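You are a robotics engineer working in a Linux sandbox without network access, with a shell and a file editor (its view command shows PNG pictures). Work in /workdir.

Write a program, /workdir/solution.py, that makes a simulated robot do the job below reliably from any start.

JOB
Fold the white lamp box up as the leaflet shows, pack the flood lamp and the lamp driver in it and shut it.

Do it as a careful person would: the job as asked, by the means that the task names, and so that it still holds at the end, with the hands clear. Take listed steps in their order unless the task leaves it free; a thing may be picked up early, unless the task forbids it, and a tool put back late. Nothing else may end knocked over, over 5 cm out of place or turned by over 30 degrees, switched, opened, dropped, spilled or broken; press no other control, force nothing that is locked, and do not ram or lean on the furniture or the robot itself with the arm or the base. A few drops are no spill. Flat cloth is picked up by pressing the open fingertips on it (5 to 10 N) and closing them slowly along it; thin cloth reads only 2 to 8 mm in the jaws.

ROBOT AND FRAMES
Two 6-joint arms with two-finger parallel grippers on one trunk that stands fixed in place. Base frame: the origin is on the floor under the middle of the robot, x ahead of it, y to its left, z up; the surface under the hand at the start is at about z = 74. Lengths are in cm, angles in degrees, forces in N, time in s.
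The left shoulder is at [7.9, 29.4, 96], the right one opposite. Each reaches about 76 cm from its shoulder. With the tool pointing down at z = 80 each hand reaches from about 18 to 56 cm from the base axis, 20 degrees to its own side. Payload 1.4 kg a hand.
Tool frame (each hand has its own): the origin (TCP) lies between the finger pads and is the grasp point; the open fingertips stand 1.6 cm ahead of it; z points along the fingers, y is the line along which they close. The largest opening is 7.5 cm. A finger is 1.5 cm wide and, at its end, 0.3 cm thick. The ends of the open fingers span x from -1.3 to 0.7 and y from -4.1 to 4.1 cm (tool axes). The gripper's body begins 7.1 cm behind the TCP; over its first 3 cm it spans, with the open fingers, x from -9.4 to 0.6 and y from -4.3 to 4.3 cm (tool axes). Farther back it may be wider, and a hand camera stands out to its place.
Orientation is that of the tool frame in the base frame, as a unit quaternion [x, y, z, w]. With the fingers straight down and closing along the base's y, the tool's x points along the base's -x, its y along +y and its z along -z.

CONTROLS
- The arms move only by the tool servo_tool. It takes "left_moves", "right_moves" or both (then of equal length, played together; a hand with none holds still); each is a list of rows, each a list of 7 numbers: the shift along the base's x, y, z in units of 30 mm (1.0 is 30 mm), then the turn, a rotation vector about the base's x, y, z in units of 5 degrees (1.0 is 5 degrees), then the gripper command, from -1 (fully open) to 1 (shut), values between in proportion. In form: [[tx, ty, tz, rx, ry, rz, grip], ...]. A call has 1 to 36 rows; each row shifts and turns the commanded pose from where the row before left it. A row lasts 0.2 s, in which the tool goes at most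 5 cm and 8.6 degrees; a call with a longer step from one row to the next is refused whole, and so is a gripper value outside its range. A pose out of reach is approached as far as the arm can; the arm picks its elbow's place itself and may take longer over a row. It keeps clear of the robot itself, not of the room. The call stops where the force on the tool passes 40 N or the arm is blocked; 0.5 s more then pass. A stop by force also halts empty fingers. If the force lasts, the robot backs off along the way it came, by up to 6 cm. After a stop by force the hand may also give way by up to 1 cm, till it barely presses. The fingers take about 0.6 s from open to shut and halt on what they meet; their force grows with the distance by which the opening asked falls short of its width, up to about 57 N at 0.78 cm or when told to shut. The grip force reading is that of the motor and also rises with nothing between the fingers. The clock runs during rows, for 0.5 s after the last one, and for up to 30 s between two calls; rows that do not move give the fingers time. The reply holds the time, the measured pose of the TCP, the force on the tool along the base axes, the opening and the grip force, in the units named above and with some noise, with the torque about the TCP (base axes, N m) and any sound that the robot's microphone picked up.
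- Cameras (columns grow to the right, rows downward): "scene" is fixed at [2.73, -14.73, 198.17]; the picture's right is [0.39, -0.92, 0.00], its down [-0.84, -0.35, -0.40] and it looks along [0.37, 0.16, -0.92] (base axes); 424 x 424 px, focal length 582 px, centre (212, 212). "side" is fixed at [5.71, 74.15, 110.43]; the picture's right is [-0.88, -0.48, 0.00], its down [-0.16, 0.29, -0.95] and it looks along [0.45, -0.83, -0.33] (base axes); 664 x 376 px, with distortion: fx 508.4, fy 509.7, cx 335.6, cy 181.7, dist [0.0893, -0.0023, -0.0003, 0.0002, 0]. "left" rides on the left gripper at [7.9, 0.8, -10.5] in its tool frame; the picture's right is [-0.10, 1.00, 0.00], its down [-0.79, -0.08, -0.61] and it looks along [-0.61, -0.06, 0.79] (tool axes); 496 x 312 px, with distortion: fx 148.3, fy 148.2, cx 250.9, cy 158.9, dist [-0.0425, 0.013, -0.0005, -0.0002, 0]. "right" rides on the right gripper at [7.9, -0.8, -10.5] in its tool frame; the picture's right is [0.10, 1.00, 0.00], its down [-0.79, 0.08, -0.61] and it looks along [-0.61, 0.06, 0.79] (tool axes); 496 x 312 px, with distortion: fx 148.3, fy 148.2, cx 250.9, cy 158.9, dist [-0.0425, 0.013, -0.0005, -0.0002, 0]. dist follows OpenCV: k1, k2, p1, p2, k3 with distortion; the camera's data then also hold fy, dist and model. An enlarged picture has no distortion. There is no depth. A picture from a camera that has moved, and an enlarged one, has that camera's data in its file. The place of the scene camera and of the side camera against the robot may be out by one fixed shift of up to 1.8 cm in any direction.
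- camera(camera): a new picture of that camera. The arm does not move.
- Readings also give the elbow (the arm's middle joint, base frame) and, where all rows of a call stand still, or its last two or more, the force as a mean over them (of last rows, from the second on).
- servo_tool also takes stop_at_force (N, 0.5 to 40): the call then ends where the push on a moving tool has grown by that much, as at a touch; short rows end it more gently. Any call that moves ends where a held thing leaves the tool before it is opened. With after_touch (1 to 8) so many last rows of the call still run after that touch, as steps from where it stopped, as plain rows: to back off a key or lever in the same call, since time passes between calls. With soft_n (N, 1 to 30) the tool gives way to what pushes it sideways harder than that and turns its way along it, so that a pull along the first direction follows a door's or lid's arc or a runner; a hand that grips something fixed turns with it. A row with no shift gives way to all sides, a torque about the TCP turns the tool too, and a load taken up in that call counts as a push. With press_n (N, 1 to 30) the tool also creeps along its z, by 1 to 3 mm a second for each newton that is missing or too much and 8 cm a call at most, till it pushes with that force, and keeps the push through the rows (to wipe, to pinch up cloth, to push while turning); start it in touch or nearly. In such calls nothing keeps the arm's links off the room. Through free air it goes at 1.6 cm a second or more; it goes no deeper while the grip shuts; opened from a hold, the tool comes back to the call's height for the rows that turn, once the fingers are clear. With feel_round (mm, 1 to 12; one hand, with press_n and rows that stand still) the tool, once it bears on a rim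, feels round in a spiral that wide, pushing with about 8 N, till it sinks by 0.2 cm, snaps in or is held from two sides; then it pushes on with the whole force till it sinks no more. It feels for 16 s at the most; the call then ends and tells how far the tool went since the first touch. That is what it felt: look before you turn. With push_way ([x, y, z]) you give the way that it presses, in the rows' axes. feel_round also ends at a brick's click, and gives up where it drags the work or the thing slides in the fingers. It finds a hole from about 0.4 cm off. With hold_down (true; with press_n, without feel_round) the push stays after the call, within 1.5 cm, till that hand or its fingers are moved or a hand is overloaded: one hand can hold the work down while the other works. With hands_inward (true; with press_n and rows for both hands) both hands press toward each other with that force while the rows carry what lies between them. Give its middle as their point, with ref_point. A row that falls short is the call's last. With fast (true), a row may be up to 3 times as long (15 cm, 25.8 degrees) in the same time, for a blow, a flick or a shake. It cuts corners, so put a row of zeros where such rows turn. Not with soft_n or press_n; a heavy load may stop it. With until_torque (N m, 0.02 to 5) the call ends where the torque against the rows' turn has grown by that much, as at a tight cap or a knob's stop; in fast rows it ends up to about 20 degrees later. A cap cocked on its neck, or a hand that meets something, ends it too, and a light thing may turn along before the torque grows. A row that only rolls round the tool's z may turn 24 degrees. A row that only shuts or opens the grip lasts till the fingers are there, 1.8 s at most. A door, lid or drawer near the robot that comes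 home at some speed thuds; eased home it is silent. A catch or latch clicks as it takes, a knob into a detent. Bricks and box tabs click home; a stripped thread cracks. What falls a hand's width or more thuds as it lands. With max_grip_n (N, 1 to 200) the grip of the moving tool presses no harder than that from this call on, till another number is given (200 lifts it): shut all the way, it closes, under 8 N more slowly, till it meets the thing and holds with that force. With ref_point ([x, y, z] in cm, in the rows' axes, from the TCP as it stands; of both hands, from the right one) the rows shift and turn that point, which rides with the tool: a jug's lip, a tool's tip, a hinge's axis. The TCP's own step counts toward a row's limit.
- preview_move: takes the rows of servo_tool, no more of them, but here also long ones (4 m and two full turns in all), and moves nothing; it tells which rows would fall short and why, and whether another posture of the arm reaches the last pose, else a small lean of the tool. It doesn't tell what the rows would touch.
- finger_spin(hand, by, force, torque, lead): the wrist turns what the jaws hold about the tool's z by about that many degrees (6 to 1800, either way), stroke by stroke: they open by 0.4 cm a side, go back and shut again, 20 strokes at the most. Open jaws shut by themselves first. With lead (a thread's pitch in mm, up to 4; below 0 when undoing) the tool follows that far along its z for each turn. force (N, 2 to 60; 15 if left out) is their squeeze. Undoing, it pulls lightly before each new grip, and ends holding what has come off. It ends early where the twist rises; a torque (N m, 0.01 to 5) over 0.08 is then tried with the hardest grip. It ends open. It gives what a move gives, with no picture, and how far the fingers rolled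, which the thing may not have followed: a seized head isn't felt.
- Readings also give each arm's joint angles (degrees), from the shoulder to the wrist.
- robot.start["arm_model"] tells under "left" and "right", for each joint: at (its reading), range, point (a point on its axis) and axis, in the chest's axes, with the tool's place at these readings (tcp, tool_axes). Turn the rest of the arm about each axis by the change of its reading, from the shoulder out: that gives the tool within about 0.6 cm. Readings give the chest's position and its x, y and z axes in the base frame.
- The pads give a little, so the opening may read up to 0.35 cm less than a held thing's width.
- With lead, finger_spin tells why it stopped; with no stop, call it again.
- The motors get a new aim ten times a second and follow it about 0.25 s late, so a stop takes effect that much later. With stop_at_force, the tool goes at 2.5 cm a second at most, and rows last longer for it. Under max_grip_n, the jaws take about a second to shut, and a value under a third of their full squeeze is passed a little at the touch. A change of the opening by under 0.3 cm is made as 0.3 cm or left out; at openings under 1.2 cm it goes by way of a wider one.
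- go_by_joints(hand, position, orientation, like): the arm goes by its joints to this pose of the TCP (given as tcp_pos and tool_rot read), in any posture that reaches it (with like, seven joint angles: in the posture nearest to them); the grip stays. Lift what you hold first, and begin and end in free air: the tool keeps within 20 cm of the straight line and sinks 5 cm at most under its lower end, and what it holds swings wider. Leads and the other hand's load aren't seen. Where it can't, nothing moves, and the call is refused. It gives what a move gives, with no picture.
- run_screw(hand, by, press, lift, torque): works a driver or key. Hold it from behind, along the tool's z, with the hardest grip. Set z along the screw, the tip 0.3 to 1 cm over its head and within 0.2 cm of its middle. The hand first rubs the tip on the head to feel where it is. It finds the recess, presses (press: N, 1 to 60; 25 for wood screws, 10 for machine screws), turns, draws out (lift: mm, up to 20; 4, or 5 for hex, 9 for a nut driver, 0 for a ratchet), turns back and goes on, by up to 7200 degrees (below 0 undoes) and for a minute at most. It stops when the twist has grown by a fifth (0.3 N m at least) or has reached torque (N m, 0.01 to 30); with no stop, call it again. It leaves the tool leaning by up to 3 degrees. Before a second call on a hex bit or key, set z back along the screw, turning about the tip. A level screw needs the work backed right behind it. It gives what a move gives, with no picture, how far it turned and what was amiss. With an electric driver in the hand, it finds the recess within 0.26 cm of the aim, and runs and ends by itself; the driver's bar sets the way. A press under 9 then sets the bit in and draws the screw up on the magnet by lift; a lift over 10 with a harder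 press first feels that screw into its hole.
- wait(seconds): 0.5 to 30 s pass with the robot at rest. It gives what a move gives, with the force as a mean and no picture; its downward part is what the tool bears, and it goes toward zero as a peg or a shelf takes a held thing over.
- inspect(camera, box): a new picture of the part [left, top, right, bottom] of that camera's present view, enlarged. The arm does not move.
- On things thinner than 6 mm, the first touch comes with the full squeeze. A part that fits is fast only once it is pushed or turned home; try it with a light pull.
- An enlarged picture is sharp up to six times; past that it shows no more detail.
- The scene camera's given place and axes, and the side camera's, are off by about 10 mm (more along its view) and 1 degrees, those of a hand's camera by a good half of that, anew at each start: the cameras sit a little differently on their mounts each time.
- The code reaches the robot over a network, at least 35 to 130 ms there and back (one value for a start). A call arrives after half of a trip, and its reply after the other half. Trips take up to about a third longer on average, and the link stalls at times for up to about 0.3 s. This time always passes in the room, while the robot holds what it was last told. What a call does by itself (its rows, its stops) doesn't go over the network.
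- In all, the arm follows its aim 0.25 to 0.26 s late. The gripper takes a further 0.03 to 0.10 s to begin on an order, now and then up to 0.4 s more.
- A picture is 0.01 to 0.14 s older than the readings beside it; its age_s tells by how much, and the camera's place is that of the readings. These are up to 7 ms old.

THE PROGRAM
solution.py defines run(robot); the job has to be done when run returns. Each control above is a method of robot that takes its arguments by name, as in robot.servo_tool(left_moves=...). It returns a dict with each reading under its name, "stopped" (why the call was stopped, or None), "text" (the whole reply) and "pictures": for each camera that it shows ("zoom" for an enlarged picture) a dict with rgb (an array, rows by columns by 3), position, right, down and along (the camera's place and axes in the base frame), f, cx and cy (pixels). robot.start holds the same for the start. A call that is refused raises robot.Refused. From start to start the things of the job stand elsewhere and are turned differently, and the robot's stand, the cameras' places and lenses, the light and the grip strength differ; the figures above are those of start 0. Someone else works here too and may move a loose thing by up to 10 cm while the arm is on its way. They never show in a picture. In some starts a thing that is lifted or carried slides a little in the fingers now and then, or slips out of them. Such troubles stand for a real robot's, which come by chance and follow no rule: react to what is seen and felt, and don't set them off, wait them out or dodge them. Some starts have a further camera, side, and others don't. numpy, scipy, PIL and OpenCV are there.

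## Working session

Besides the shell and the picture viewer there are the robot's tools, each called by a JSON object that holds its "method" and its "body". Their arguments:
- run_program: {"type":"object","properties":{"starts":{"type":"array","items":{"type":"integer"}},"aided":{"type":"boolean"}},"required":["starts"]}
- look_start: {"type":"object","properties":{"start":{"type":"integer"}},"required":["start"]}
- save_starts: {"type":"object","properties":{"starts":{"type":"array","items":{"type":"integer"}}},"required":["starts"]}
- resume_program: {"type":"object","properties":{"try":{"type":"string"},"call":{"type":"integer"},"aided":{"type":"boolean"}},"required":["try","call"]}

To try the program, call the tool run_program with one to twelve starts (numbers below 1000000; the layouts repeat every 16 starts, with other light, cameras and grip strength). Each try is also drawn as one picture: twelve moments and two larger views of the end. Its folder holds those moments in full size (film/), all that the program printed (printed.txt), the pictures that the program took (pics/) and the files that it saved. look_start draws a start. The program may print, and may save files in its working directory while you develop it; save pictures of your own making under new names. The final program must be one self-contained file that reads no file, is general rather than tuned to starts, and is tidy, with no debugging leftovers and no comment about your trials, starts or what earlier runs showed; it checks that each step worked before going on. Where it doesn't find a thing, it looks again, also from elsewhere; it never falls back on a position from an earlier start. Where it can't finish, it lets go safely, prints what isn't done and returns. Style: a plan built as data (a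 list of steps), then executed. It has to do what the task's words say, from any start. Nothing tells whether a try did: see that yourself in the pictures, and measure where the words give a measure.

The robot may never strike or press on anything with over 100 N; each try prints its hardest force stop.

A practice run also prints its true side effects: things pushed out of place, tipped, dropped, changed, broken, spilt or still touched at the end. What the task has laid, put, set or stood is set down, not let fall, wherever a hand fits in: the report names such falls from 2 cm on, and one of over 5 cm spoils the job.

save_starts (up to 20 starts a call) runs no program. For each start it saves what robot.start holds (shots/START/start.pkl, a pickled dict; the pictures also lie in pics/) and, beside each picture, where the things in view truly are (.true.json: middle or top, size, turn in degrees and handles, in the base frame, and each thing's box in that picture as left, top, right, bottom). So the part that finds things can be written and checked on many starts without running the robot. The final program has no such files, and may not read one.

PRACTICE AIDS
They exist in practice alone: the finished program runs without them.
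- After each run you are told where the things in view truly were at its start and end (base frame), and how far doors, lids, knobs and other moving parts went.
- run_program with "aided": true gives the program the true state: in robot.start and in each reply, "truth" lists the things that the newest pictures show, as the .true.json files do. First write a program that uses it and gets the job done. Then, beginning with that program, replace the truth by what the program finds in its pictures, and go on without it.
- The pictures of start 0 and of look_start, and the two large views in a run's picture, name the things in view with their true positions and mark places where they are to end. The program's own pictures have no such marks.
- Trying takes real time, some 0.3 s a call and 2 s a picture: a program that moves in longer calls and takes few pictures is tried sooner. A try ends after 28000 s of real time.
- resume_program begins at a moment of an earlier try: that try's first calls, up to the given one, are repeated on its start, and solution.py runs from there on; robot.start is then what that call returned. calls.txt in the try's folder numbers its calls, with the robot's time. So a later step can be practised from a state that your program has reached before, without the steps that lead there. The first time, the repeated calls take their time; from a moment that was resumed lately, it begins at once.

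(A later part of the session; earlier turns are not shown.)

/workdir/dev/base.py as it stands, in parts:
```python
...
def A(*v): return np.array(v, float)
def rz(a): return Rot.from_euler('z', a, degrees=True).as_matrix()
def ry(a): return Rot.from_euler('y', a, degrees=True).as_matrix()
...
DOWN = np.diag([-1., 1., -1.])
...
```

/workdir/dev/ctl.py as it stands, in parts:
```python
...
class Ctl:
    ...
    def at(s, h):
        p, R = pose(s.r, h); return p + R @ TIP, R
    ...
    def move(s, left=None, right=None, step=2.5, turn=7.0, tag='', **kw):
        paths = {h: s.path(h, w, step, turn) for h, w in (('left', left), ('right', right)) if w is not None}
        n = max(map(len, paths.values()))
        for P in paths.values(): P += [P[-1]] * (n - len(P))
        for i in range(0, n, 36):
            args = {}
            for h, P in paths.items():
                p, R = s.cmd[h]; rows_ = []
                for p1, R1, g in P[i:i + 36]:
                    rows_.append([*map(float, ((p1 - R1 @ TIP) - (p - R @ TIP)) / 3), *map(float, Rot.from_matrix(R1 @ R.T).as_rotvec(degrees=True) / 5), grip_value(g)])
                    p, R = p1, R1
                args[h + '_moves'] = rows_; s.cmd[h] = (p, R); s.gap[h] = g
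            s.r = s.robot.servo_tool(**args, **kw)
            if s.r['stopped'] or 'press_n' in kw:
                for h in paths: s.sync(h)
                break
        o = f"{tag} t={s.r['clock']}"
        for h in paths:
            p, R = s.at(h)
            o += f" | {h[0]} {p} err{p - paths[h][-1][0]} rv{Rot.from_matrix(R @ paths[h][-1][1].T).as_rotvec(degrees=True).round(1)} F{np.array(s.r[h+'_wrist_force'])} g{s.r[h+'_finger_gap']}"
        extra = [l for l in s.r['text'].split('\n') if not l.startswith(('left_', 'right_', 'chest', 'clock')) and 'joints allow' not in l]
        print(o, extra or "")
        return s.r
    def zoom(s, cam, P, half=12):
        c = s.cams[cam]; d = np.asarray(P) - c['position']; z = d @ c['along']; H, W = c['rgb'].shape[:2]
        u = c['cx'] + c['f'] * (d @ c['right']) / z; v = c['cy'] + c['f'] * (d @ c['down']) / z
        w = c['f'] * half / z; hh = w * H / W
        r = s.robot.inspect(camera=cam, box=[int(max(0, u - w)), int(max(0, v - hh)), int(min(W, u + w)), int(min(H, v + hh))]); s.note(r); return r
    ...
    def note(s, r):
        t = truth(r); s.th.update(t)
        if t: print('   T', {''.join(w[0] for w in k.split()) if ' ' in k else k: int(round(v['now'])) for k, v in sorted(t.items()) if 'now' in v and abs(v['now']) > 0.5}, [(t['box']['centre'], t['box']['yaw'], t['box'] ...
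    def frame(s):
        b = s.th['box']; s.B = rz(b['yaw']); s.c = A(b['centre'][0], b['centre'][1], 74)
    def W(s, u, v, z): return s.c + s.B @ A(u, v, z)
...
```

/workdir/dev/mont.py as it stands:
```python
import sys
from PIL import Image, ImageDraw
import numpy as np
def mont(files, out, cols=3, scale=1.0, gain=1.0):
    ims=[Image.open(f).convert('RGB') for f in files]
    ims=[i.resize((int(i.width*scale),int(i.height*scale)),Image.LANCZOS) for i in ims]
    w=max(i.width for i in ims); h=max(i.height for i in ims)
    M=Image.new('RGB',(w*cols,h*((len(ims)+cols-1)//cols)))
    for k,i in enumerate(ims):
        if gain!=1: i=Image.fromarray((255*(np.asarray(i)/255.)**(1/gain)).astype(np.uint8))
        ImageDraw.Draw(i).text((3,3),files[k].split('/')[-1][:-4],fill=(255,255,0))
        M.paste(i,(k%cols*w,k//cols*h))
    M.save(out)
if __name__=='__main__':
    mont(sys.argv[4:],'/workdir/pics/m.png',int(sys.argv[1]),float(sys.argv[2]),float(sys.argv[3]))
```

{"method": "run_program", "body": {"starts": [0], "aided": true}}

```text
start 0: the program ran to its end; ended at 93 s after 47 calls; force stops 0; side effects: sales box is still touched; picture: runs/008_start0/film.png
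truly, at the start (base frame, cm): white lamp box middle [44.1, 5.0, 74.1], turned -27.0 degrees; flood lamp middle [42.2, 34.8, 75.2], turned 115.0 degrees; white lamp box inside top [44.3, 5.4, 74.2], turned -27.0 degrees; lamp driver middle [49.5, -24.1, 74.9], turned 42.0 degrees; white lamp box left back ear middle [38.3, 16.9, 74.1], turned to 0.0 degrees (shut 90.0, open 0.0); white lamp box left lid wing middle [42.5, 24.2, 74.1], turned to 0.0 degrees (shut 90.0, open 0.0); white lamp box left inner wall middle [27.8, 13.2, 74.1], turned to -0.0 degrees (shut 90.0, open 0.0); white lamp box left wall top middle [30.7, 11.8, 74.1], turned to -0.0 degrees (shut 90.0, open 0.0); white lamp box left outer wall middle [33.7, 10.3, 74.1], turned to -0.0 degrees (shut 90.0, open 0.0); white lamp box front wall middle [40.4, -2.3, 74.1], turned to 0.0 degrees (shut 90.0, open 0.0); white lamp box left front ear middle [31.1, 2.6, 74.1], turned to -0.0 degrees (shut 90.0, open 0.0); white lamp box back wall middle [47.8, 12.4, 74.1], turned to -0.0 degrees (shut 90.0, open 0.0); white lamp box lid middle [51.4, 19.6, 74.1], turned to -0.0 degrees (shut 90.0, open 0.0); white lamp box right front ear middle [50.0, -6.9, 74.1], turned to -0.0 degrees (shut 90.0, open 0.0); white lamp box tuck flap middle [54.9, 26.5, 74.1], turned to -0.0 degrees (shut 90.0, open 0.0); white lamp box right outer wall middle [54.6, -0.2, 74.1], turned to -0.0 degrees (shut 90.0, open 0.0)
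truly, at the end (base frame, cm): white lamp box middle [44.0, 4.7, 74.1], turned -26.0 degrees; flood lamp middle [42.2, 34.8, 75.2], turned 115.0 degrees; white lamp box inside top [44.2, 5.0, 74.2], turned -26.0 degrees; lamp driver middle [49.5, -24.1, 74.9], turned 42.0 degrees; white lamp box back wall middle [47.7, 12.0, 74.1], turned to 0.0 degrees (shut 90.0, open 0.0); white lamp box left back ear middle [38.1, 16.6, 74.1], turned to 0.1 degrees (shut 90.0, open 0.0); white lamp box front wall middle [40.4, -2.7, 74.1], turned to -0.0 degrees (shut 90.0, open 0.0); white lamp box left outer wall middle [33.6, 9.9, 74.1], turned to 0.0 degrees (shut 90.0, open 0.0); white lamp box left front ear middle [31.0, 2.2, 74.1], turned to 0.0 degrees (shut 90.0, open 0.0); white lamp box lid middle [51.3, 19.3, 74.1], turned to 0.0 degrees (shut 90.0, open 0.0); white lamp box left wall top middle [30.6, 11.3, 74.1], turned to -0.0 degrees (shut 90.0, open 0.0); white lamp box left lid wing middle [42.3, 23.8, 74.1], turned to -0.0 degrees (shut 90.0, open 0.0); white lamp box right back ear middle [57.1, 7.2, 74.1], turned to 0.0 degrees (shut 90.0, open 0.0); white lamp box right outer wall middle [54.5, -0.5, 74.1], turned to 0.2 degrees (shut 90.0, open 0.0); white lamp box right front ear middle [49.9, -7.2, 74.1], turned to 0.1 degrees (shut 90.0, open 0.0); white lamp box left inner wall middle [27.7, 12.8, 74.1], turned to -0.0 degrees (shut 90.0, open 0.0)
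truly, parts that move: white lamp box left back ear turns from 90 (shut) to 0 (open) degrees: 0 at the start, 0 to 0.1 on the way, 0.1 at the end; white lamp box left lid wing turns from 90 (shut) to 0 (open) degrees: 0 at the start, 0 to 0 on the way, -0 at the end; white lamp box left inner wall turns from 90 (shut) to 0 (open) degrees: -0 at the start, -0 to -0 on the way, -0 at the end; white lamp box left wall top turns from 90 (shut) to 0 (open) degrees: -0 at the start, -0 to -0 on the way, -0 at the end; white lamp box left outer wall turns from 90 (shut) to 0 (open) degrees: -0 at the start, -0 to 0.1 on the way, 0 at the end; white lamp box front wall turns from 90 (shut) to 0 (open) degrees: 0 at the start, 0 to 8.6 on the way, -0 at the end; white lamp box left front ear turns from 90 (shut) to 0 (open) degrees: -0 at the start, -0 to -0 on the way, 0 at the end; white lamp box back wall turns from 90 (shut) to 0 (open) degrees: -0 at the start, -0 to 2.8 on the way, 0 at the end
1.5 -0.8] g0.0 
   T {} [([44.1, 4.9, 74.1], -27.0, 0)]
push -2.5 t=43.0 | r [40.43  3.27 77.51] err[ 0.14 -0.87  0.51] rv[ 0.5 -1.2  0.2] F[-2.3 -1.4 -0.4] g0.0 ['right hand out of reach, approached as far as the arm can: row 18 (row 18: the arm would meet the other arm; short by 0.8 cm and 0.0 degrees)']
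   T {} [([44.1, 4.9, 74.1], -27.0, 0)]
back t=45.3 | r [34.67 -6.65 76.54] err[-0.63 -0.98 -0.96] rv[-1.4  1.4 -0.4] F[ 1.2  1.3 -0.4] g0.0 
   T {} [([44.1, 4.8, 74.1], -27.0, 0)]
push -1 t=49.6 | r [40.49  3.22 77.29] err[-0.48 -2.25  0.29] rv[ 0.6 -1.3  0.2] F[-1.4 -1.7 -0.6] g0.0 ['right hand out of reach, approached as far as the arm can: row 18 (row 18: the arm would meet the other arm; short by 0.6 cm and 0.0 degrees)']
   T {} [([44.1, 4.8, 74.1], -27.0, 0)]
back t=52.0 | r [33.93 -8.01 76.4 ] err[-1.37 -2.35 -1.1 ] rv[-1.3  1.4 -0.4] F[1.5 1.  0.5] g0.0 
   T {} [([44.1, 4.8, 74.1], -27.0, 0)]
   T {} [([44.1, 4.8, 74.1], -26.0, 0)]
   T {} [([44.0, 4.7, 74.1], -26.0, 0)]
```

```bash
cd /workdir; cat runs/008_start0/printed.txt | cut -c1-250 | sed 's/\[(\[44.*//' | tr -s ' '
```

```text
 t=2.0 | l [43.56 9.94 86.03] err[0.54 0.46 0.03] rv[ 1.4 -1.6 1.4] F[-1.9 1.5 -0.8] g0.0 | r [35.25 -5.21 86.35] err[-0.5 -0.43 0.35] rv[-0.1 0.6 0.5] F[-1. -1.5 0.6] g0.0 
 t=3.8 | l [43.28 9.75 74.28] err[0.26 0.27 1.28] rv[ 0.8 -0.3 0.7] F[-1.1 0.9 2.2] g0.0 | r [35.97 -4.59 75.76] err[0.22 0.18 0.76] rv[ 0.5 -0.2 0.4] F[1.4 0.6 0.4] g0.0 
hold t=5.6 | l [43.27 9.62 74.16] err[0.25 0.14 1.16] rv[ 0.7 -0.2 0.8] F[1.6 5. 9.4] g0.0 
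 t=6.9 | r [36.19 -4.44 74.36] err[0.43 0.34 1.06] rv[ 0.8 -0.8 0.4] F[ 0.4 -0.2 0.6] g0.0 
 t=8.1 | r [36.08 -4.41 74.09] err[-0.12 -0.53 0.69] rv[-0.1 0.1 0.5] F[-2.4 -1.7 1.9] g0.0 
 t=9.1 | r [36.22 -4.1 74.1 ] err[-0.44 -1.11 0.7 ] rv[-1.1 0.7 0.5] F[-1.5 -3.5 2. ] g0.0 
 t=10.1 | r [36.43 -3.68 74.11] err[-0.69 -1.58 0.71] rv[-2. 1.4 0.4] F[-2.8 -4.6 2.5] g0.0 
 t=11.1 | r [36.43 -3.64 74.14] err[-1.14 -2.43 0.74] rv[-3.6 2.5 0.8] F[-2.3 -5.4 3.7] g0.0 
 T {} 
 t=12.3 | r [36.46 -3.66 74.32] err[-1.11 -2.45 -0.68] rv[-4.1 2.4 0.5] F[-0.9 -4.1 -1.1] g0.0 
 T {'fw': 1} 
 t=13.4 | r [36.46 -3.66 74.6 ] err[-1.1 -2.45 -1.4 ] rv[-4.3 2.6 0.4] F[-1.2 -3.5 0.3] g0.0 
 T {'fw': 3} 
 t=14.4 | r [36.47 -3.64 74.95] err[-1.09 -2.43 -2.05] rv[-4.5 3. 0.4] F[ 1.3 -2.8 -1. ] g0.0 
 T {'fw': 6} 
 t=15.6 | r [36.54 -3.54 76. ] err[-1.02 -2.33 -2. ] rv[-4.5 3. 0.4] F[-0.3 -2.6 -2.2] g0.0 
 T {'bw': 3, 'fw': 9} 
 t=17.8 | r [34.99 -5.8 77.2 ] err[-0.3 -0.14 -0.8 ] rv[-1.3 1.1 -0.2] F[ 1.8 0.5 -0.2] g0.0 
 T {} 
push -9 t=21.0 | r [37.61 -1.89 77.41] err[ 0.27 -0.23 0.41] rv[ 0.2 -1. 0.2] F[-1.9 -1. 0.9] g0.0 
 T {} 
back t=22.5 | r [34.95 -5.86 76.75] err[-0.34 -0.19 -0.75] rv[-1.4 1.2 -0.3] F[ 1.4 0.9 -1.3] g0.0 
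 T {} 
push -7 t=25.7 | r [38.8 0.02 77.6 ] err[ 0.55 -0.1 0.6 ] rv[ 0.7 -1.5 0.3] F[-1.4 -1.5 0.7] g0.0 
 T {} 
back t=27.4 | r [34.86 -5.95 76.69] err[-0.44 -0.28 -0.81] rv[-1.4 1.4 -0.3] F[ 1.4 0.8 -0.7] g0.0 
 T {} 
push -5.5 t=31.0 | r [39.45 1.38 77.6 ] err[ 0.52 -0.08 0.6 ] rv[ 0.7 -1.5 0.3] F[-2.5 -1.4 0.4] g0.0 
 T {} 
back t=32.9 | r [34.9 -5.9 76.67] err[-0.4 -0.24 -0.83] rv[-1.3 1.3 -0.4] F[ 2.1 0.7 -0.3] g0.0 
 T {} 
push -4 t=36.7 | r [40.23 2.68 77.67] err[ 0.62 -0.12 0.67] rv[ 0.8 -1.5 0.3] F[-2.2 -1.9 -0.7] g0.0 
 T {} 
back t=38.8 | r [34.95 -5.8 76.69] err[-0.35 -0.14 -0.81] rv[-1.3 1.3 -0.4] F[ 1.4 1.5 -0.8] g0.0 
 T {} 
push -2.5 t=43.0 | r [40.43 3.27 77.51] err[ 0.14 -0.87 0.51] rv[ 0.5 -1.2 0.2] F[-2.3 -1.4 -0.4] g0.0 ['right hand out of reach, approached as far as the arm can: row 18 (row 18: the arm would meet the other arm; short by 0.8 cm and 0.0 degrees)'
 T {} 
back t=45.3 | r [34.67 -6.65 76.54] err[-0.63 -0.98 -0.96] rv[-1.4 1.4 -0.4] F[ 1.2 1.3 -0.4] g0.0 
 T {} 
push -1 t=49.6 | r [40.49 3.22 77.29] err[-0.48 -2.25 0.29] rv[ 0.6 -1.3 0.2] F[-1.4 -1.7 -0.6] g0.0 ['right hand out of reach, approached as far as the arm can: row 18 (row 18: the arm would meet the other arm; short by 0.6 cm and 0.0 degrees)']
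 T {} 
back t=52.0 | r [33.93 -8.01 76.4 ] err[-1.37 -2.35 -1.1 ] rv[-1.3 1.4 -0.4] F[1.5 1. 0.5] g0.0 
 T {} 
 T {} 
 T {} 
 
```

```bash
cd /workdir
cat > dev/e5.py <<'EOF'
def run(robot):
    c = Ctl(robot); c.frame(); W = c.W; B = c.B
    RL = B @ rz(90) @ DOWN
    RH = B @ ry(25) @ rz(90) @ DOWN
    V = 2.5
    def Z(): c.zoom('side', W(-12, 0, 5), 14)
    c.move(left=[(W(-22.5, V, 12), RL, 0)], right=[(W(-3, 0, 12), RH, 0)])
    c.move(left=[(W(-22.5, V, 1), RL, 0)], right=[(W(-3, 0, -1), RH, 0)])
    c.move(right=[(None,)] * 4, press_n=12, hold_down=True, tag='hold')
    c.move(left=[(W(-22.5, V, -1.3),), (W(-18.5, V, -1.0),)], step=0.6)
    c.move(left=[(W(-18.5, V, 4.5),)], step=0.7); Z()
    c.move(left=[(W(-17.5, V, 6.5),)], step=0.7); Z()
    c.move(left=[(W(-15.5, V, 7.5),)], step=0.7); Z()
    c.move(left=[(W(-13.5, V, 7.5),)], step=0.7); Z()
    c.move(left=[(W(-18, V, 4),), (W(-24, V, 2),)], step=1.5); Z()
    for u, z in ((-13, 3), (-10.5, 4), (-8, 4)):
        c.move(left=[(W(-22, V, 0),), (W(-17, V, 1),), (W(u, V, z),)], step=1.2, tag=f'push {u}')
        Z()
        c.move(left=[(W(-24, V, 2),)], step=2, tag='back')
        Z()
    robot.wait(seconds=15)
    Z()
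    print(' ' * 1500)
EOF
cat dev/base.py dev/kin.py dev/ctl.py dev/e5.py > solution.py
```

```text
(no output)
```

{"method": "run_program", "body": {"starts": [6], "aided": true}}

```text
start 6: the program ran to its end; ended at 52 s after 28 calls; force stops 0; side effects: sales box is still touched; picture: runs/009_start6/film.png
truly, at the start (base frame, cm): white lamp box middle [36.3, -8.8, 74.1], turned -78.0 degrees; flood lamp middle [45.5, 28.2, 75.2], turned -37.0 degrees; white lamp box inside top [36.7, -8.8, 74.2], turned -78.0 degrees; lamp driver middle [42.7, -39.7, 74.9], turned -148.0 degrees; red plug middle [37.2, 54.6, 74.6], turned -90.0 degrees; red lead middle [27.9, 56.9, 74.3]; red plug middle [37.2, 59.3, 74.6], turned -90.0 degrees; white lamp box right inner wall middle [40.0, -26.8, 74.1], turned to -0.0 degrees (shut 90.0, open 0.0); white lamp box right front ear middle [30.6, -20.8, 74.1], turned to -0.0 degrees (shut 90.0, open 0.0); white lamp box right wall top middle [39.3, -23.6, 74.1], turned to -0.0 degrees (shut 90.0, open 0.0); white lamp box right outer wall middle [38.7, -20.3, 74.1], turned to -0.0 degrees (shut 90.0, open 0.0); white lamp box left inner wall middle [32.6, 9.1, 74.1], turned to -0.0 degrees (shut 90.0, open 0.0); white lamp box left wall top middle [33.3, 5.9, 74.1], turned to -0.0 degrees (shut 90.0, open 0.0); white lamp box front wall middle [28.3, -10.5, 74.1], turned to 0.0 degrees (shut 90.0, open 0.0); white lamp box right back ear middle [46.3, -17.6, 74.1], turned to 0.0 degrees (shut 90.0, open 0.0)
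truly, at the end (base frame, cm): white lamp box middle [36.3, -8.7, 74.1], turned -78.0 degrees; flood lamp middle [45.5, 28.2, 75.2], turned -37.0 degrees; white lamp box inside top [36.7, -8.7, 74.2], turned -78.0 degrees; lamp driver middle [42.7, -39.7, 74.9], turned -148.0 degrees; white lamp box left inner wall middle [32.6, 9.2, 74.1], turned to 0.3 degrees (shut 90.0, open 0.0); white lamp box back wall middle [44.3, -7.1, 74.1], turned to 0.0 degrees (shut 90.0, open 0.0); white lamp box front wall middle [28.3, -10.4, 74.1], turned to 0.0 degrees (shut 90.0, open 0.0); white lamp box left outer wall middle [33.9, 2.7, 74.1], turned to 0.0 degrees (shut 90.0, open 0.0); white lamp box left wall top middle [33.3, 6.0, 74.1], turned to 0.2 degrees (shut 90.0, open 0.0); white lamp box left back ear middle [42.0, 3.2, 74.1], turned to 0.0 degrees (shut 90.0, open 0.0); white lamp box left front ear middle [26.3, 0.0, 74.1], turned to 0.0 degrees (shut 90.0, open 0.0); white lamp box right outer wall middle [38.7, -20.2, 74.1], turned to 0.0 degrees (shut 90.0, open 0.0); white lamp box right back ear middle [46.3, -17.5, 74.1], turned to 0.0 degrees (shut 90.0, open 0.0); white lamp box right front ear middle [30.6, -20.7, 74.1], turned to 0.0 degrees (shut 90.0, open 0.0); white lamp box lid middle [52.3, -5.5, 74.1], turned to -0.0 degrees (shut 90.0, open 0.0); white lamp box right wall top middle [39.3, -23.5, 74.1], turned to -0.0 degrees (shut 90.0, open 0.0)
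truly, parts that move: white lamp box right inner wall turns from 90 (shut) to 0 (open) degrees: -0 at the start, -0 to -0 on the way, -0 at the end; white lamp box right front ear turns from 90 (shut) to 0 (open) degrees: -0 at the start, -0 to -0 on the way, 0 at the end; white lamp box right wall top turns from 90 (shut) to 0 (open) degrees: -0 at the start, -0 to -0 on the way, -0 at the end; white lamp box right outer wall turns from 90 (shut) to 0 (open) degrees: -0 at the start, -0 to -0 on the way, 0 at the end; white lamp box left inner wall turns from 90 (shut) to 0 (open) degrees: -0 at the start, -0 to 0.3 on the way, 0.3 at the end; white lamp box left wall top turns from 90 (shut) to 0 (open) degrees: -0 at the start, -0 to 0.2 on the way, 0.2 at the end; white lamp box front wall turns from 90 (shut) to 0 (open) degrees: 0 at the start, 0 to 0 on the way, 0 at the end; white lamp box right back ear turns from 90 (shut) to 0 (open) degrees: 0 at the start, 0 to 0 on the way, 0 at the end
r[0.48 0.13 0.5 ] rv[-0.8 -1.5 -0.2] F[-2.2  1.4  0.7] g0.0 
   T {} [([36.3, -8.8, 74.1], -78.0, 0)]
back t=24.1 | l [33.28 15.12 75.46] err[-0.47 -0.07 -0.54] rv[1.2 1.7 1. ] F[ 1.1 -0.8 -2.1] g0.0 
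   T {} [([36.3, -8.8, 74.1], -78.0, 0)]
push -10.5 t=27.5 | l [37.15  1.93 78.57] err[ 0.59 -0.06  0.57] rv[-0.8 -1.3 -0.2] F[-1.4  1.1  0.2] g0.0 
   T {} [([36.3, -8.8, 74.1], -78.0, 0)]
back t=29.6 | l [33.14 15.33 75.38] err[-0.62  0.14 -0.62] rv[1.2 2.  1. ] F[ 1.6 -0.1 -0.9] g0.0 
   T {} [([36.3, -8.8, 74.1], -78.0, 0)]
push -8 t=33.4 | l [37.54 -0.25 78.43] err[0.46 0.2  0.43] rv[-0.8 -1.3 -0.3] F[-2.5  1.8  0.2] g0.0 ['left hand out of reach, approached as far as the arm can: row 16 (row 16: the arm would meet the other arm; short by 0.3 cm and 0.0 degrees)']
   T {} [([36.3, -8.8, 74.1], -78.0, 0)]
back t=36.0 | l [33.37 15.86 75.3 ] err[-0.39  0.66 -0.7 ] rv[1.1 1.6 0.7] F[ 1.4  0.5 -0.8] g0.0 
   T {} [([36.3, -8.8, 74.1], -78.0, 0)]
   T {} [([36.3, -8.7, 74.1], -78.0, 0)]
```

```bash
cd /workdir; cat runs/009_start6/printed.txt | cut -c1-250 | tr -s ' '; python3 dev/mont.py 4 0.55 1.6 $(ls runs/009_start6/pics/0*zoom.png)
```

```text
 t=4.4 | l [33.54 13.96 86.42] err[-0.53 0.23 0.42] rv[-0.1 0.6 -0.2] F[-2. 0.6 -1.2] g0.0 | r [35.3 -6.39 85.99] err[-0.38 -0.52 -0.01] rv[-1.1 -0.6 0.7] F[-1.7 -0.5 -0.2] g0.0 
 t=6.2 | l [34.44 13.63 75.74] err[ 0.37 -0.1 0.74] rv[-0.4 -0.3 -0.1] F[ 0.4 -0.1 1.1] g0.0 | r [35.74 -6. 74.51] err[ 0.06 -0.14 1.51] rv[-0.5 0.1 0.2] F[-1.3 -2.1 5.6] g0.0 
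hold t=7.5 | r [35.68 -5.91 74.45] err[ 0.01 -0.04 1.45] rv[-0.3 0.2 0.1] F[-0.6 -5.1 10.3] g0.0 
 t=10.3 | l [34.51 12.34 73.88] err[-0.39 2.53 0.88] rv[ 4.3 0.5 -0.2] F[-1.2 4.7 3.1] g0.0 
 t=12.5 | l [34.71 10.35 77.38] err[-0.18 0.53 -1.12] rv[ 1.3 0.9 -0.2] F[ 0.4 -0.5 -0.2] g0.0 
 T {} [([36.3, -8.8, 74.1], -78.0, 0)]
 t=13.9 | l [34.89 9.47 79.2 ] err[-0.22 0.63 -1.3 ] rv[ 1. 1.1 -0.1] F[ 0.7 0.7 -0.2] g0.0 
 T {} [([36.3, -8.8, 74.1], -78.0, 0)]
 t=15.4 | l [35.45 7.42 81.06] err[-0.07 0.54 -0.44] rv[ 0.5 0. -0.1] F[ 0.3 1.1 -0.6] g0.0 
 T {} [([36.3, -8.8, 74.1], -78.0, 0)]
 t=16.7 | l [36.1 5.28 81.79] err[0.17 0.36 0.29] rv[-0.3 -0.8 -0.1] F[-2.3 2.1 -0.6] g0.0 
 T {} [([36.3, -8.8, 74.1], -78.0, 0)]
 t=19.1 | l [33.33 15.63 75.36] err[-0.42 0.44 -0.64] rv[1.2 1.7 0.7] F[ 1.2 -0.7 -0.4] g0.0 
 T {} [([36.3, -8.8, 74.1], -78.0, 0)]
push -13 t=22.2 | l [36.52 4.57 77.5 ] err[0.48 0.13 0.5 ] rv[-0.8 -1.5 -0.2] F[-2.2 1.4 0.7] g0.0 
 T {} [([36.3, -8.8, 74.1], -78.0, 0)]
back t=24.1 | l [33.28 15.12 75.46] err[-0.47 -0.07 -0.54] rv[1.2 1.7 1. ] F[ 1.1 -0.8 -2.1] g0.0 
 T {} [([36.3, -8.8, 74.1], -78.0, 0)]
push -10.5 t=27.5 | l [37.15 1.93 78.57] err[ 0.59 -0.06 0.57] rv[-0.8 -1.3 -0.2] F[-1.4 1.1 0.2] g0.0 
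 T {} [([36.3, -8.8, 74.1], -78.0, 0)]
back t=29.6 | l [33.14 15.33 75.38] err[-0.62 0.14 -0.62] rv[1.2 2. 1. ] F[ 1.6 -0.1 -0.9] g0.0 
 T {} [([36.3, -8.8, 74.1], -78.0, 0)]
push -8 t=33.4 | l [37.54 -0.25 78.43] err[0.46 0.2 0.43] rv[-0.8 -1.3 -0.3] F[-2.5 1.8 0.2] g0.0 ['left hand out of reach, approached as far as the arm can: row 16 (row 16: the arm would meet the other arm; short by 0.3 cm and 0.0 degrees)']
 T {} [([36.3, -8.8, 74.1], -78.0, 0)]
back t=36.0 | l [33.37 15.86 75.3 ] err[-0.39 0.66 -0.7 ] rv[1.1 1.6 0.7] F[ 1.4 0.5 -0.8] g0.0 
 T {} [([36.3, -8.8, 74.1], -78.0, 0)]
 T {} [([36.3, -8.7, 74.1], -78.0, 0)]
 
```

View /workdir/pics/m.png

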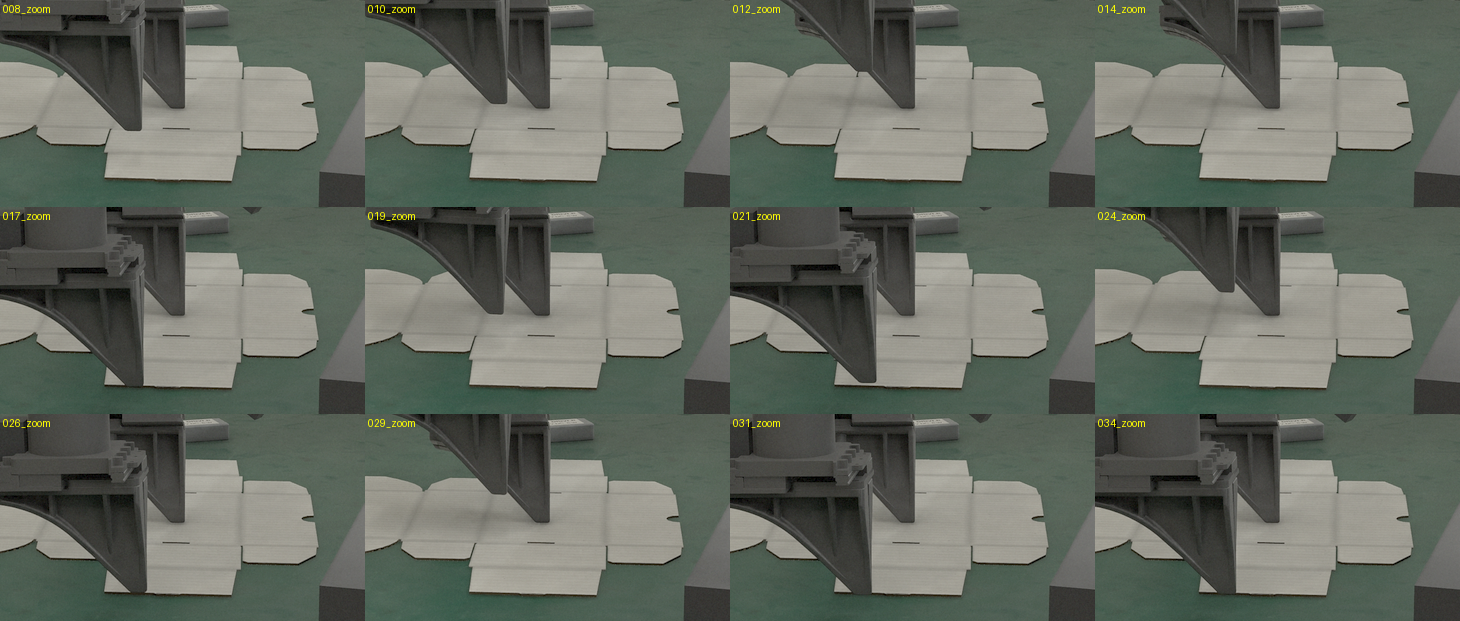

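```bash
cd /workdir; python3 - <<'EOF'
s=open('dev/ctl.py').read()
s=s.replace("s.r = s.robot.servo_tool(**args, **kw)\n            if s.r['stopped'] or 'press_n' in kw:","s.r = s.robot.servo_tool(**args, **kw)\n            LOG.append((dict(s.cmd), {k: v for k, v in s.r.items() if k not in ('pictures', 'truth')}, args, kw)); pickle.dump(LOG, open('log.pkl', 'wb'))\n            if s.r['stopped'] or 'press_n' in kw or 'out of reach' in s.r['text']:")
s="LOG = []\n"+s
s=s.replace("[(t['box']['centre'], t['box']['yaw'], t['box']['tilt'])] if 'box' in t else ''","' '.join(map(str, t['box']['centre'] + [t['box']['yaw'], t['box']['tilt']])) if 'box' in t else ''")
open('dev/ctl.py','w').write(s)
EOF
cat > dev/e6.py <<'EOF'
def run(robot):
    c = Ctl(robot); c.frame(); W = c.W; B = c.B
    RH = B @ ry(35) @ rz(90) @ DOWN
    V = 2.5
    def Z(): c.zoom('side', W(-14, 0, 4), 12)
    def P(u, z, th=12):
        R = B @ ry(-th) @ rz(90) @ DOWN
        return W(u, V, z) - R @ A(0, 3.75, 0), R, 7.5
    c.move(left=[P(-22.3, 12)], right=[(W(-3, -2, 12), RH, 0)])
    c.move(left=[P(-22.3, 1)], right=[(W(-3, -2, -1), RH, 0)])
    c.move(right=[(None,)] * 4, press_n=12, hold_down=True, tag='hold')
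    c.move(left=[P(-22.3, -1.4), P(-22.3, -0.8)], step=0.6)
    c.move(left=[P(-19.3, -0.5)], step=0.6); Z()
    c.move(left=[P(-19.3, 3)], step=0.7); Z()
    c.move(left=[P(-18.5, 5.5)], step=0.7); Z()
    c.move(left=[P(-16.5, 7.5, 20)], step=0.7); Z()
    c.move(left=[P(-14.5, 8.5, 30)], step=0.7); Z()
    c.move(left=[P(-20, 8.5, 30), P(-24, 4)], step=1.5); Z()
    robot.wait(seconds=10)
    Z()
    print(' ' * 1500)
EOF
cat dev/base.py dev/kin.py dev/ctl.py dev/e6.py > solution.py
```

```text
(no output)
```

{"method": "run_program", "body": {"starts": [6], "aided": true}}

```text
start 6: the program ran to its end; ended at 30 s after 18 calls; force stops 0; side effects: sales box is still touched; picture: runs/010_start6/film.png
truly, at the start (base frame, cm): white lamp box middle [36.3, -8.8, 74.1], turned -78.0 degrees; flood lamp middle [45.5, 28.2, 75.2], turned -37.0 degrees; white lamp box inside top [36.7, -8.8, 74.2], turned -78.0 degrees; lamp driver middle [42.7, -39.7, 74.9], turned -148.0 degrees; red plug middle [37.2, 54.6, 74.6], turned -90.0 degrees; red lead middle [27.9, 56.9, 74.3]; red plug middle [37.2, 59.3, 74.6], turned -90.0 degrees; white lamp box right inner wall middle [40.0, -26.8, 74.1], turned to -0.0 degrees (shut 90.0, open 0.0); white lamp box right front ear middle [30.6, -20.8, 74.1], turned to -0.0 degrees (shut 90.0, open 0.0); white lamp box right wall top middle [39.3, -23.6, 74.1], turned to -0.0 degrees (shut 90.0, open 0.0); white lamp box right outer wall middle [38.7, -20.3, 74.1], turned to -0.0 degrees (shut 90.0, open 0.0); white lamp box left inner wall middle [32.6, 9.1, 74.1], turned to -0.0 degrees (shut 90.0, open 0.0); white lamp box left wall top middle [33.3, 5.9, 74.1], turned to -0.0 degrees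 (shut 90.0, open 0.0); white lamp box front wall middle [28.3, -10.5, 74.1], turned to 0.0 degrees (shut 90.0, open 0.0); white lamp box right back ear middle [46.3, -17.6, 74.1], turned to 0.0 degrees (shut 90.0, open 0.0)
truly, at the end (base frame, cm): white lamp box middle [36.3, -8.8, 74.1], turned -78.0 degrees; flood lamp middle [45.5, 28.2, 75.2], turned -37.0 degrees; white lamp box inside top [36.7, -8.7, 74.2], turned -78.0 degrees; lamp driver middle [42.7, -39.7, 74.9], turned -148.0 degrees; white lamp box front wall middle [28.3, -10.4, 74.1], turned to 0.0 degrees (shut 90.0, open 0.0); white lamp box left inner wall middle [32.6, 9.2, 74.1], turned to -0.0 degrees (shut 90.0, open 0.0); white lamp box left wall top middle [33.3, 6.0, 74.1], turned to -0.0 degrees (shut 90.0, open 0.0); white lamp box back wall middle [44.3, -7.1, 74.1], turned to 0.0 degrees (shut 90.0, open 0.0); white lamp box left outer wall middle [33.9, 2.7, 74.1], turned to 0.1 degrees (shut 90.0, open 0.0); white lamp box left front ear middle [26.3, 0.0, 74.1], turned to 0.0 degrees (shut 90.0, open 0.0); white lamp box left back ear middle [42.0, 3.2, 74.1], turned to 0.0 degrees (shut 90.0, open 0.0); white lamp box right outer wall middle [38.6, -20.2, 74.1], turned to 0.0 degrees (shut 90.0, open 0.0); white lamp box right front ear middle [30.5, -20.7, 74.1], turned to 0.0 degrees (shut 90.0, open 0.0); white lamp box right back ear middle [46.3, -17.5, 74.1], turned to 0.0 degrees (shut 90.0, open 0.0); white lamp box right wall top middle [39.3, -23.5, 74.1], turned to -0.0 degrees (shut 90.0, open 0.0); white lamp box lid middle [52.3, -5.5, 74.1], turned to -0.0 degrees (shut 90.0, open 0.0)
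truly, parts that move: white lamp box right inner wall turns from 90 (shut) to 0 (open) degrees: -0 at the start, -0 to -0 on the way, -0 at the end; white lamp box right front ear turns from 90 (shut) to 0 (open) degrees: -0 at the start, -0 to -0 on the way, 0 at the end; white lamp box right wall top turns from 90 (shut) to 0 (open) degrees: -0 at the start, -0 to -0 on the way, -0 at the end; white lamp box right outer wall turns from 90 (shut) to 0 (open) degrees: -0 at the start, -0 to -0 on the way, 0 at the end; white lamp box left inner wall turns from 90 (shut) to 0 (open) degrees: -0 at the start, -0 to -0 on the way, -0 at the end; white lamp box left wall top turns from 90 (shut) to 0 (open) degrees: -0 at the start, -0 to -0 on the way, -0 at the end; white lamp box front wall turns from 90 (shut) to 0 (open) degrees: 0 at the start, 0 to 0 on the way, 0 at the end; white lamp box right back ear turns from 90 (shut) to 0 (open) degrees: 0 at the start, 0 to 0 on the way, 0 at the end
.5 | r [33.7  -6.33 74.57] err[-0.02 -0.05  1.57] rv[-0.1  1.  -0.4] F[ 0.  -5.1 10.8] g0.0 
 t=9.1 | l [35.33  9.89 74.84] err[ 0.46 -0.05  0.86] rv[ 0.3 -0.7 -0. ] F[-0.2  0.6  7.1] g7.49 
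 t=10.9 | l [35.23  8.81 74.64] err[-0.27  1.8   0.36] rv[ 3.   0.1 -0.2] F[-1.5  4.2  4.4] g7.49 
   T {} 36.3 -8.8 74.1 -78.0 0
 t=12.6 | l [35.27  7.6  76.52] err[-0.22  0.59 -1.26] rv[1.3 0.9 0. ] F[ 0.3 -0.2 -0.8] g7.49 
   T {} 36.3 -8.8 74.1 -78.0 0
 t=14.0 | l [35.34  6.89 79.09] err[-0.32  0.66 -1.19] rv[ 1.2  1.  -0.1] F[-0.4  0.2 -0.6] g7.49 
   T {} 36.3 -8.8 74.1 -78.0 0
 t=15.7 | l [35.95  4.76 82.05] err[-0.1   0.35 -0.73] rv[ 1.5  0.8 -0.3] F[ 1.8 -1.1 -0.1] g7.49 
   T {} 36.3 -8.8 74.1 -78.0 0
 t=17.1 | l [36.17  3.12 83.49] err[-0.24  0.4  -0.89] rv[ 2.   1.  -0.5] F[ 1.8 -0.2 -1. ] g7.49 
   T {} 36.3 -8.8 74.1 -78.0 0
 t=19.6 | l [34.6  11.52 79.11] err[ 0.09 -0.08  0.33] rv[-1.5 -0.3  0.8] F[-0.8  0.8  0.9] g7.49 
   T {} 36.3 -8.8 74.1 -78.0 0
   T {} 36.3 -8.8 74.1 -78.0 0
```

```bash
cd /workdir; cat runs/010_start6/printed.txt | cut -c1-250 | tr -s ' '; python3 dev/mont.py 4 0.55 1.6 $(ls runs/010_start6/pics/0*zoom.png)
```

```text
 t=4.4 | l [34.22 10.41 86.93] err[-0.65 0.46 0.15] rv[ 0.9 0.5 -0.3] F[-2. 0.5 -1.1] g7.49 | r [33.19 -6.83 85.86] err[-0.53 -0.55 -0.14] rv[-1.4 -0.3 0.7] F[-1.7 -0.3 -0.2] g0.0 
 t=6.2 | l [35.32 10.01 76.47] err[0.44 0.06 0.69] rv[ 0.4 -0.6 -0. ] F[ 0.4 -0.1 1.1] g7.49 | r [33.73 -6.4 74.62] err[ 0.01 -0.12 1.62] rv[-0.2 0.5 -0. ] F[-1.3 -3.6 7.4] g0.0 
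hold t=7.5 | r [33.7 -6.33 74.57] err[-0.02 -0.05 1.57] rv[-0.1 1. -0.4] F[ 0. -5.1 10.8] g0.0 
 t=9.1 | l [35.33 9.89 74.84] err[ 0.46 -0.05 0.86] rv[ 0.3 -0.7 -0. ] F[-0.2 0.6 7.1] g7.49 
 t=10.9 | l [35.23 8.81 74.64] err[-0.27 1.8 0.36] rv[ 3. 0.1 -0.2] F[-1.5 4.2 4.4] g7.49 
 T {} 36.3 -8.8 74.1 -78.0 0
 t=12.6 | l [35.27 7.6 76.52] err[-0.22 0.59 -1.26] rv[1.3 0.9 0. ] F[ 0.3 -0.2 -0.8] g7.49 
 T {} 36.3 -8.8 74.1 -78.0 0
 t=14.0 | l [35.34 6.89 79.09] err[-0.32 0.66 -1.19] rv[ 1.2 1. -0.1] F[-0.4 0.2 -0.6] g7.49 
 T {} 36.3 -8.8 74.1 -78.0 0
 t=15.7 | l [35.95 4.76 82.05] err[-0.1 0.35 -0.73] rv[ 1.5 0.8 -0.3] F[ 1.8 -1.1 -0.1] g7.49 
 T {} 36.3 -8.8 74.1 -78.0 0
 t=17.1 | l [36.17 3.12 83.49] err[-0.24 0.4 -0.89] rv[ 2. 1. -0.5] F[ 1.8 -0.2 -1. ] g7.49 
 T {} 36.3 -8.8 74.1 -78.0 0
 t=19.6 | l [34.6 11.52 79.11] err[ 0.09 -0.08 0.33] rv[-1.5 -0.3 0.8] F[-0.8 0.8 0.9] g7.49 
 T {} 36.3 -8.8 74.1 -78.0 0
 T {} 36.3 -8.8 74.1 -78.0 0
 
```

View /workdir/pics/m.png

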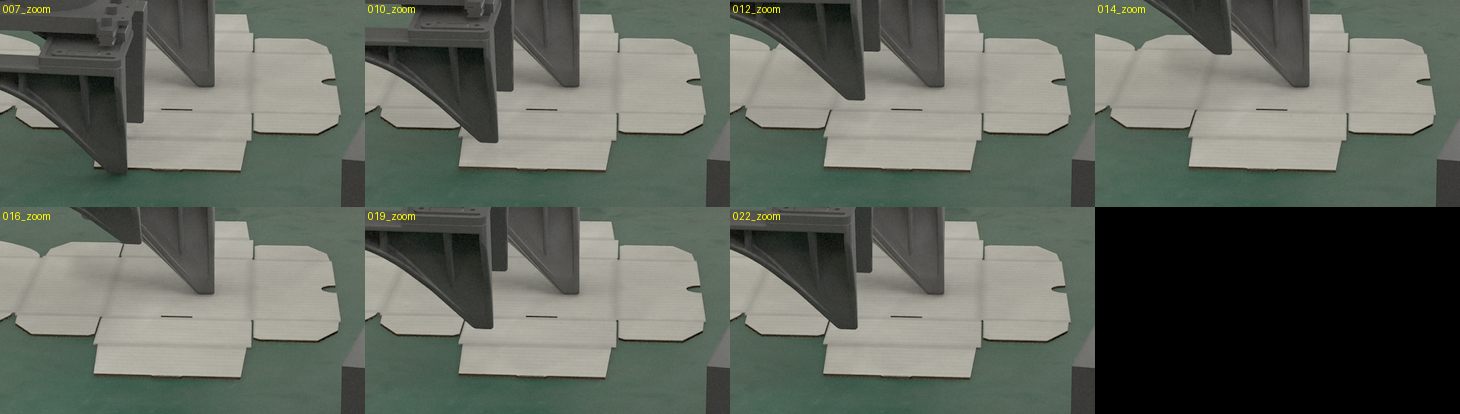

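```bash
cd /workdir; cat > dev/e6.py <<'EOF'
def run(robot):
    c = Ctl(robot); c.frame(); W = c.W; B = c.B
    RH = B @ ry(35) @ rz(90) @ DOWN
    V = 2.5
    def Z(): c.zoom('side', W(-14, 0, 4), 12)
    def P(u, z, th=10):
        R = B @ ry(-th) @ rz(90) @ DOWN
        return W(u, V, z) - R @ A(0, 3.75, 0), R, 7.5
    def M(way, **k):
        c.move(left=way, **k); p, R = c.at('left'); print('     pad', (p + R @ A(0, 3.75, 0) - c.c) @ B)
    c.move(left=[P(-21.5, 12)], right=[(W(-3, -2, 12), RH, 0)])
    c.move(left=[P(-21.5, 1)], right=[(W(-3, -2, -1), RH, 0)])
    c.move(right=[(None,)] * 4, press_n=12, hold_down=True, tag='hold')
    M([P(-21.5, -1.2), P(-21.5, -0.8)], step=0.6)
    M([P(-18.3, -0.5)], step=0.6)
    M([P(-18.3, -0.1)], step=0.15)
    M([P(-18.3, 0.3)], step=0.15)
    M([P(-18.3, 0.7)], step=0.15); Z()
    M([P(-18.3, 1.3)], step=0.15)
    M([P(-18.3, 3)], step=0.5); Z()
    M([P(-18, 5.5)], step=0.7); Z()
    M([P(-16.5, 7.5, 20)], step=0.7); Z()
    M([P(-14.5, 8.5, 30)], step=0.7); Z()
    M([P(-20, 8.5, 30), P(-24, 4)], step=1.5); Z()
    robot.wait(seconds=10)
    Z()
    print(' ' * 1500)
EOF
cat dev/base.py dev/kin.py dev/ctl.py dev/e6.py > solution.py
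```

```text
(no output)
```

{"method": "run_program", "body": {"starts": [6], "aided": true}}

```text
start 6: the program ran to its end; ended at 35 s after 22 calls; force stops 0; side effects: sales box is still touched; picture: runs/011_start6/film.png
truly, at the start (base frame, cm): white lamp box middle [36.3, -8.8, 74.1], turned -78.0 degrees; flood lamp middle [45.5, 28.2, 75.2], turned -37.0 degrees; white lamp box inside top [36.7, -8.8, 74.2], turned -78.0 degrees; lamp driver middle [42.7, -39.7, 74.9], turned -148.0 degrees; red plug middle [37.2, 54.6, 74.6], turned -90.0 degrees; red lead middle [27.9, 56.9, 74.3]; red plug middle [37.2, 59.3, 74.6], turned -90.0 degrees; white lamp box right inner wall middle [40.0, -26.8, 74.1], turned to -0.0 degrees (shut 90.0, open 0.0); white lamp box right front ear middle [30.6, -20.8, 74.1], turned to -0.0 degrees (shut 90.0, open 0.0); white lamp box right wall top middle [39.3, -23.6, 74.1], turned to -0.0 degrees (shut 90.0, open 0.0); white lamp box right outer wall middle [38.7, -20.3, 74.1], turned to -0.0 degrees (shut 90.0, open 0.0); white lamp box left inner wall middle [32.6, 9.1, 74.1], turned to -0.0 degrees (shut 90.0, open 0.0); white lamp box left wall top middle [33.3, 5.9, 74.1], turned to -0.0 degrees (shut 90.0, open 0.0); white lamp box front wall middle [28.3, -10.5, 74.1], turned to 0.0 degrees (shut 90.0, open 0.0); white lamp box right back ear middle [46.3, -17.6, 74.1], turned to 0.0 degrees (shut 90.0, open 0.0)
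truly, at the end (base frame, cm): white lamp box middle [36.3, -8.8, 74.1], turned -78.0 degrees; flood lamp middle [45.5, 28.2, 75.2], turned -37.0 degrees; white lamp box inside top [36.7, -8.7, 74.2], turned -78.0 degrees; lamp driver middle [42.7, -39.7, 74.9], turned -148.0 degrees; white lamp box front wall middle [28.3, -10.4, 74.1], turned to 0.0 degrees (shut 90.0, open 0.0); white lamp box left inner wall middle [32.6, 9.2, 74.2], turned to -0.0 degrees (shut 90.0, open 0.0); white lamp box left wall top middle [33.3, 6.0, 74.2], turned to -0.0 degrees (shut 90.0, open 0.0); white lamp box back wall middle [44.3, -7.1, 74.1], turned to 0.0 degrees (shut 90.0, open 0.0); white lamp box left outer wall middle [33.9, 2.7, 74.1], turned to 0.6 degrees (shut 90.0, open 0.0); white lamp box left front ear middle [26.3, 0.0, 74.1], turned to 0.0 degrees (shut 90.0, open 0.0); white lamp box left back ear middle [42.0, 3.2, 74.1], turned to 0.0 degrees (shut 90.0, open 0.0); white lamp box right outer wall middle [38.6, -20.2, 74.1], turned to 0.0 degrees (shut 90.0, open 0.0); white lamp box right front ear middle [30.5, -20.7, 74.1], turned to 0.0 degrees (shut 90.0, open 0.0); white lamp box right back ear middle [46.3, -17.5, 74.1], turned to 0.0 degrees (shut 90.0, open 0.0); white lamp box right wall top middle [39.3, -23.5, 74.1], turned to -0.0 degrees (shut 90.0, open 0.0); white lamp box lid middle [52.3, -5.5, 74.1], turned to -0.0 degrees (shut 90.0, open 0.0)
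truly, parts that move: white lamp box right inner wall turns from 90 (shut) to 0 (open) degrees: -0 at the start, -0 to -0 on the way, -0 at the end; white lamp box right front ear turns from 90 (shut) to 0 (open) degrees: -0 at the start, -0 to -0 on the way, 0 at the end; white lamp box right wall top turns from 90 (shut) to 0 (open) degrees: -0 at the start, -0 to -0 on the way, -0 at the end; white lamp box right outer wall turns from 90 (shut) to 0 (open) degrees: -0 at the start, -0 to -0 on the way, 0 at the end; white lamp box left inner wall turns from 90 (shut) to 0 (open) degrees: -0 at the start, -0 to -0 on the way, -0 at the end; white lamp box left wall top turns from 90 (shut) to 0 (open) degrees: -0 at the start, -0 to -0 on the way, -0 at the end; white lamp box front wall turns from 90 (shut) to 0 (open) degrees: 0 at the start, 0 to 0 on the way, 0 at the end; white lamp box right back ear turns from 90 (shut) to 0 (open) degrees: 0 at the start, 0 to 0 on the way, 0 at the end
  8.17 74.75] err[-0.44  2.16 -1.2 ] rv[ 3.9  0.9 -0. ] F[-0.2  2.2 -0.8] g7.49 
     pad [-20.54   2.52   0.36]
 t=17.2 | l [35.27  6.76 76.38] err[-0.44  0.75 -1.27] rv[ 1.5  1.1 -0.1] F[-0.2  0.4 -0.3] g7.49 
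     pad [-19.14   2.22   1.83]
   T {'low': 1} 36.3 -8.8 74.1 -78.0 0
 t=18.7 | l [35.39  6.35 78.79] err[-0.38  0.63 -1.36] rv[ 1.4  1.1 -0.2] F[-0.1  0.3 -0.7] g7.49 
     pad [-18.71   2.26   4.24]
   T {'low': 1} 36.3 -8.8 74.1 -78.0 0
 t=20.4 | l [35.96  4.72 82.02] err[-0.08  0.31 -0.76] rv[1.8 1.3 0.3] F[ 1.5 -0.4  0.2] g7.49 
     pad [-16.86   2.45   6.86]
   T {'low': 1} 36.3 -8.8 74.1 -78.0 0
 t=21.9 | l [36.23  3.04 83.43] err[-0.17  0.31 -0.94] rv[ 2.1  1.2 -0.4] F[ 1.5 -0.1 -0.4] g7.49 
     pad [-14.91   2.39   7.69]
   T {'low': 1} 36.3 -8.8 74.1 -78.0 0
 t=24.3 | l [34.5  11.55 78.95] err[-0.03 -0.03  0.3 ] rv[-1.4 -0.2  0.5] F[-1.5  1.5  0.2] g7.49 
     pad [-23.96   2.44   4.21]
   T {'low': 1} 36.3 -8.8 74.1 -78.0 0
   T {'low': 1} 36.3 -8.8 74.1 -78.0 0
```

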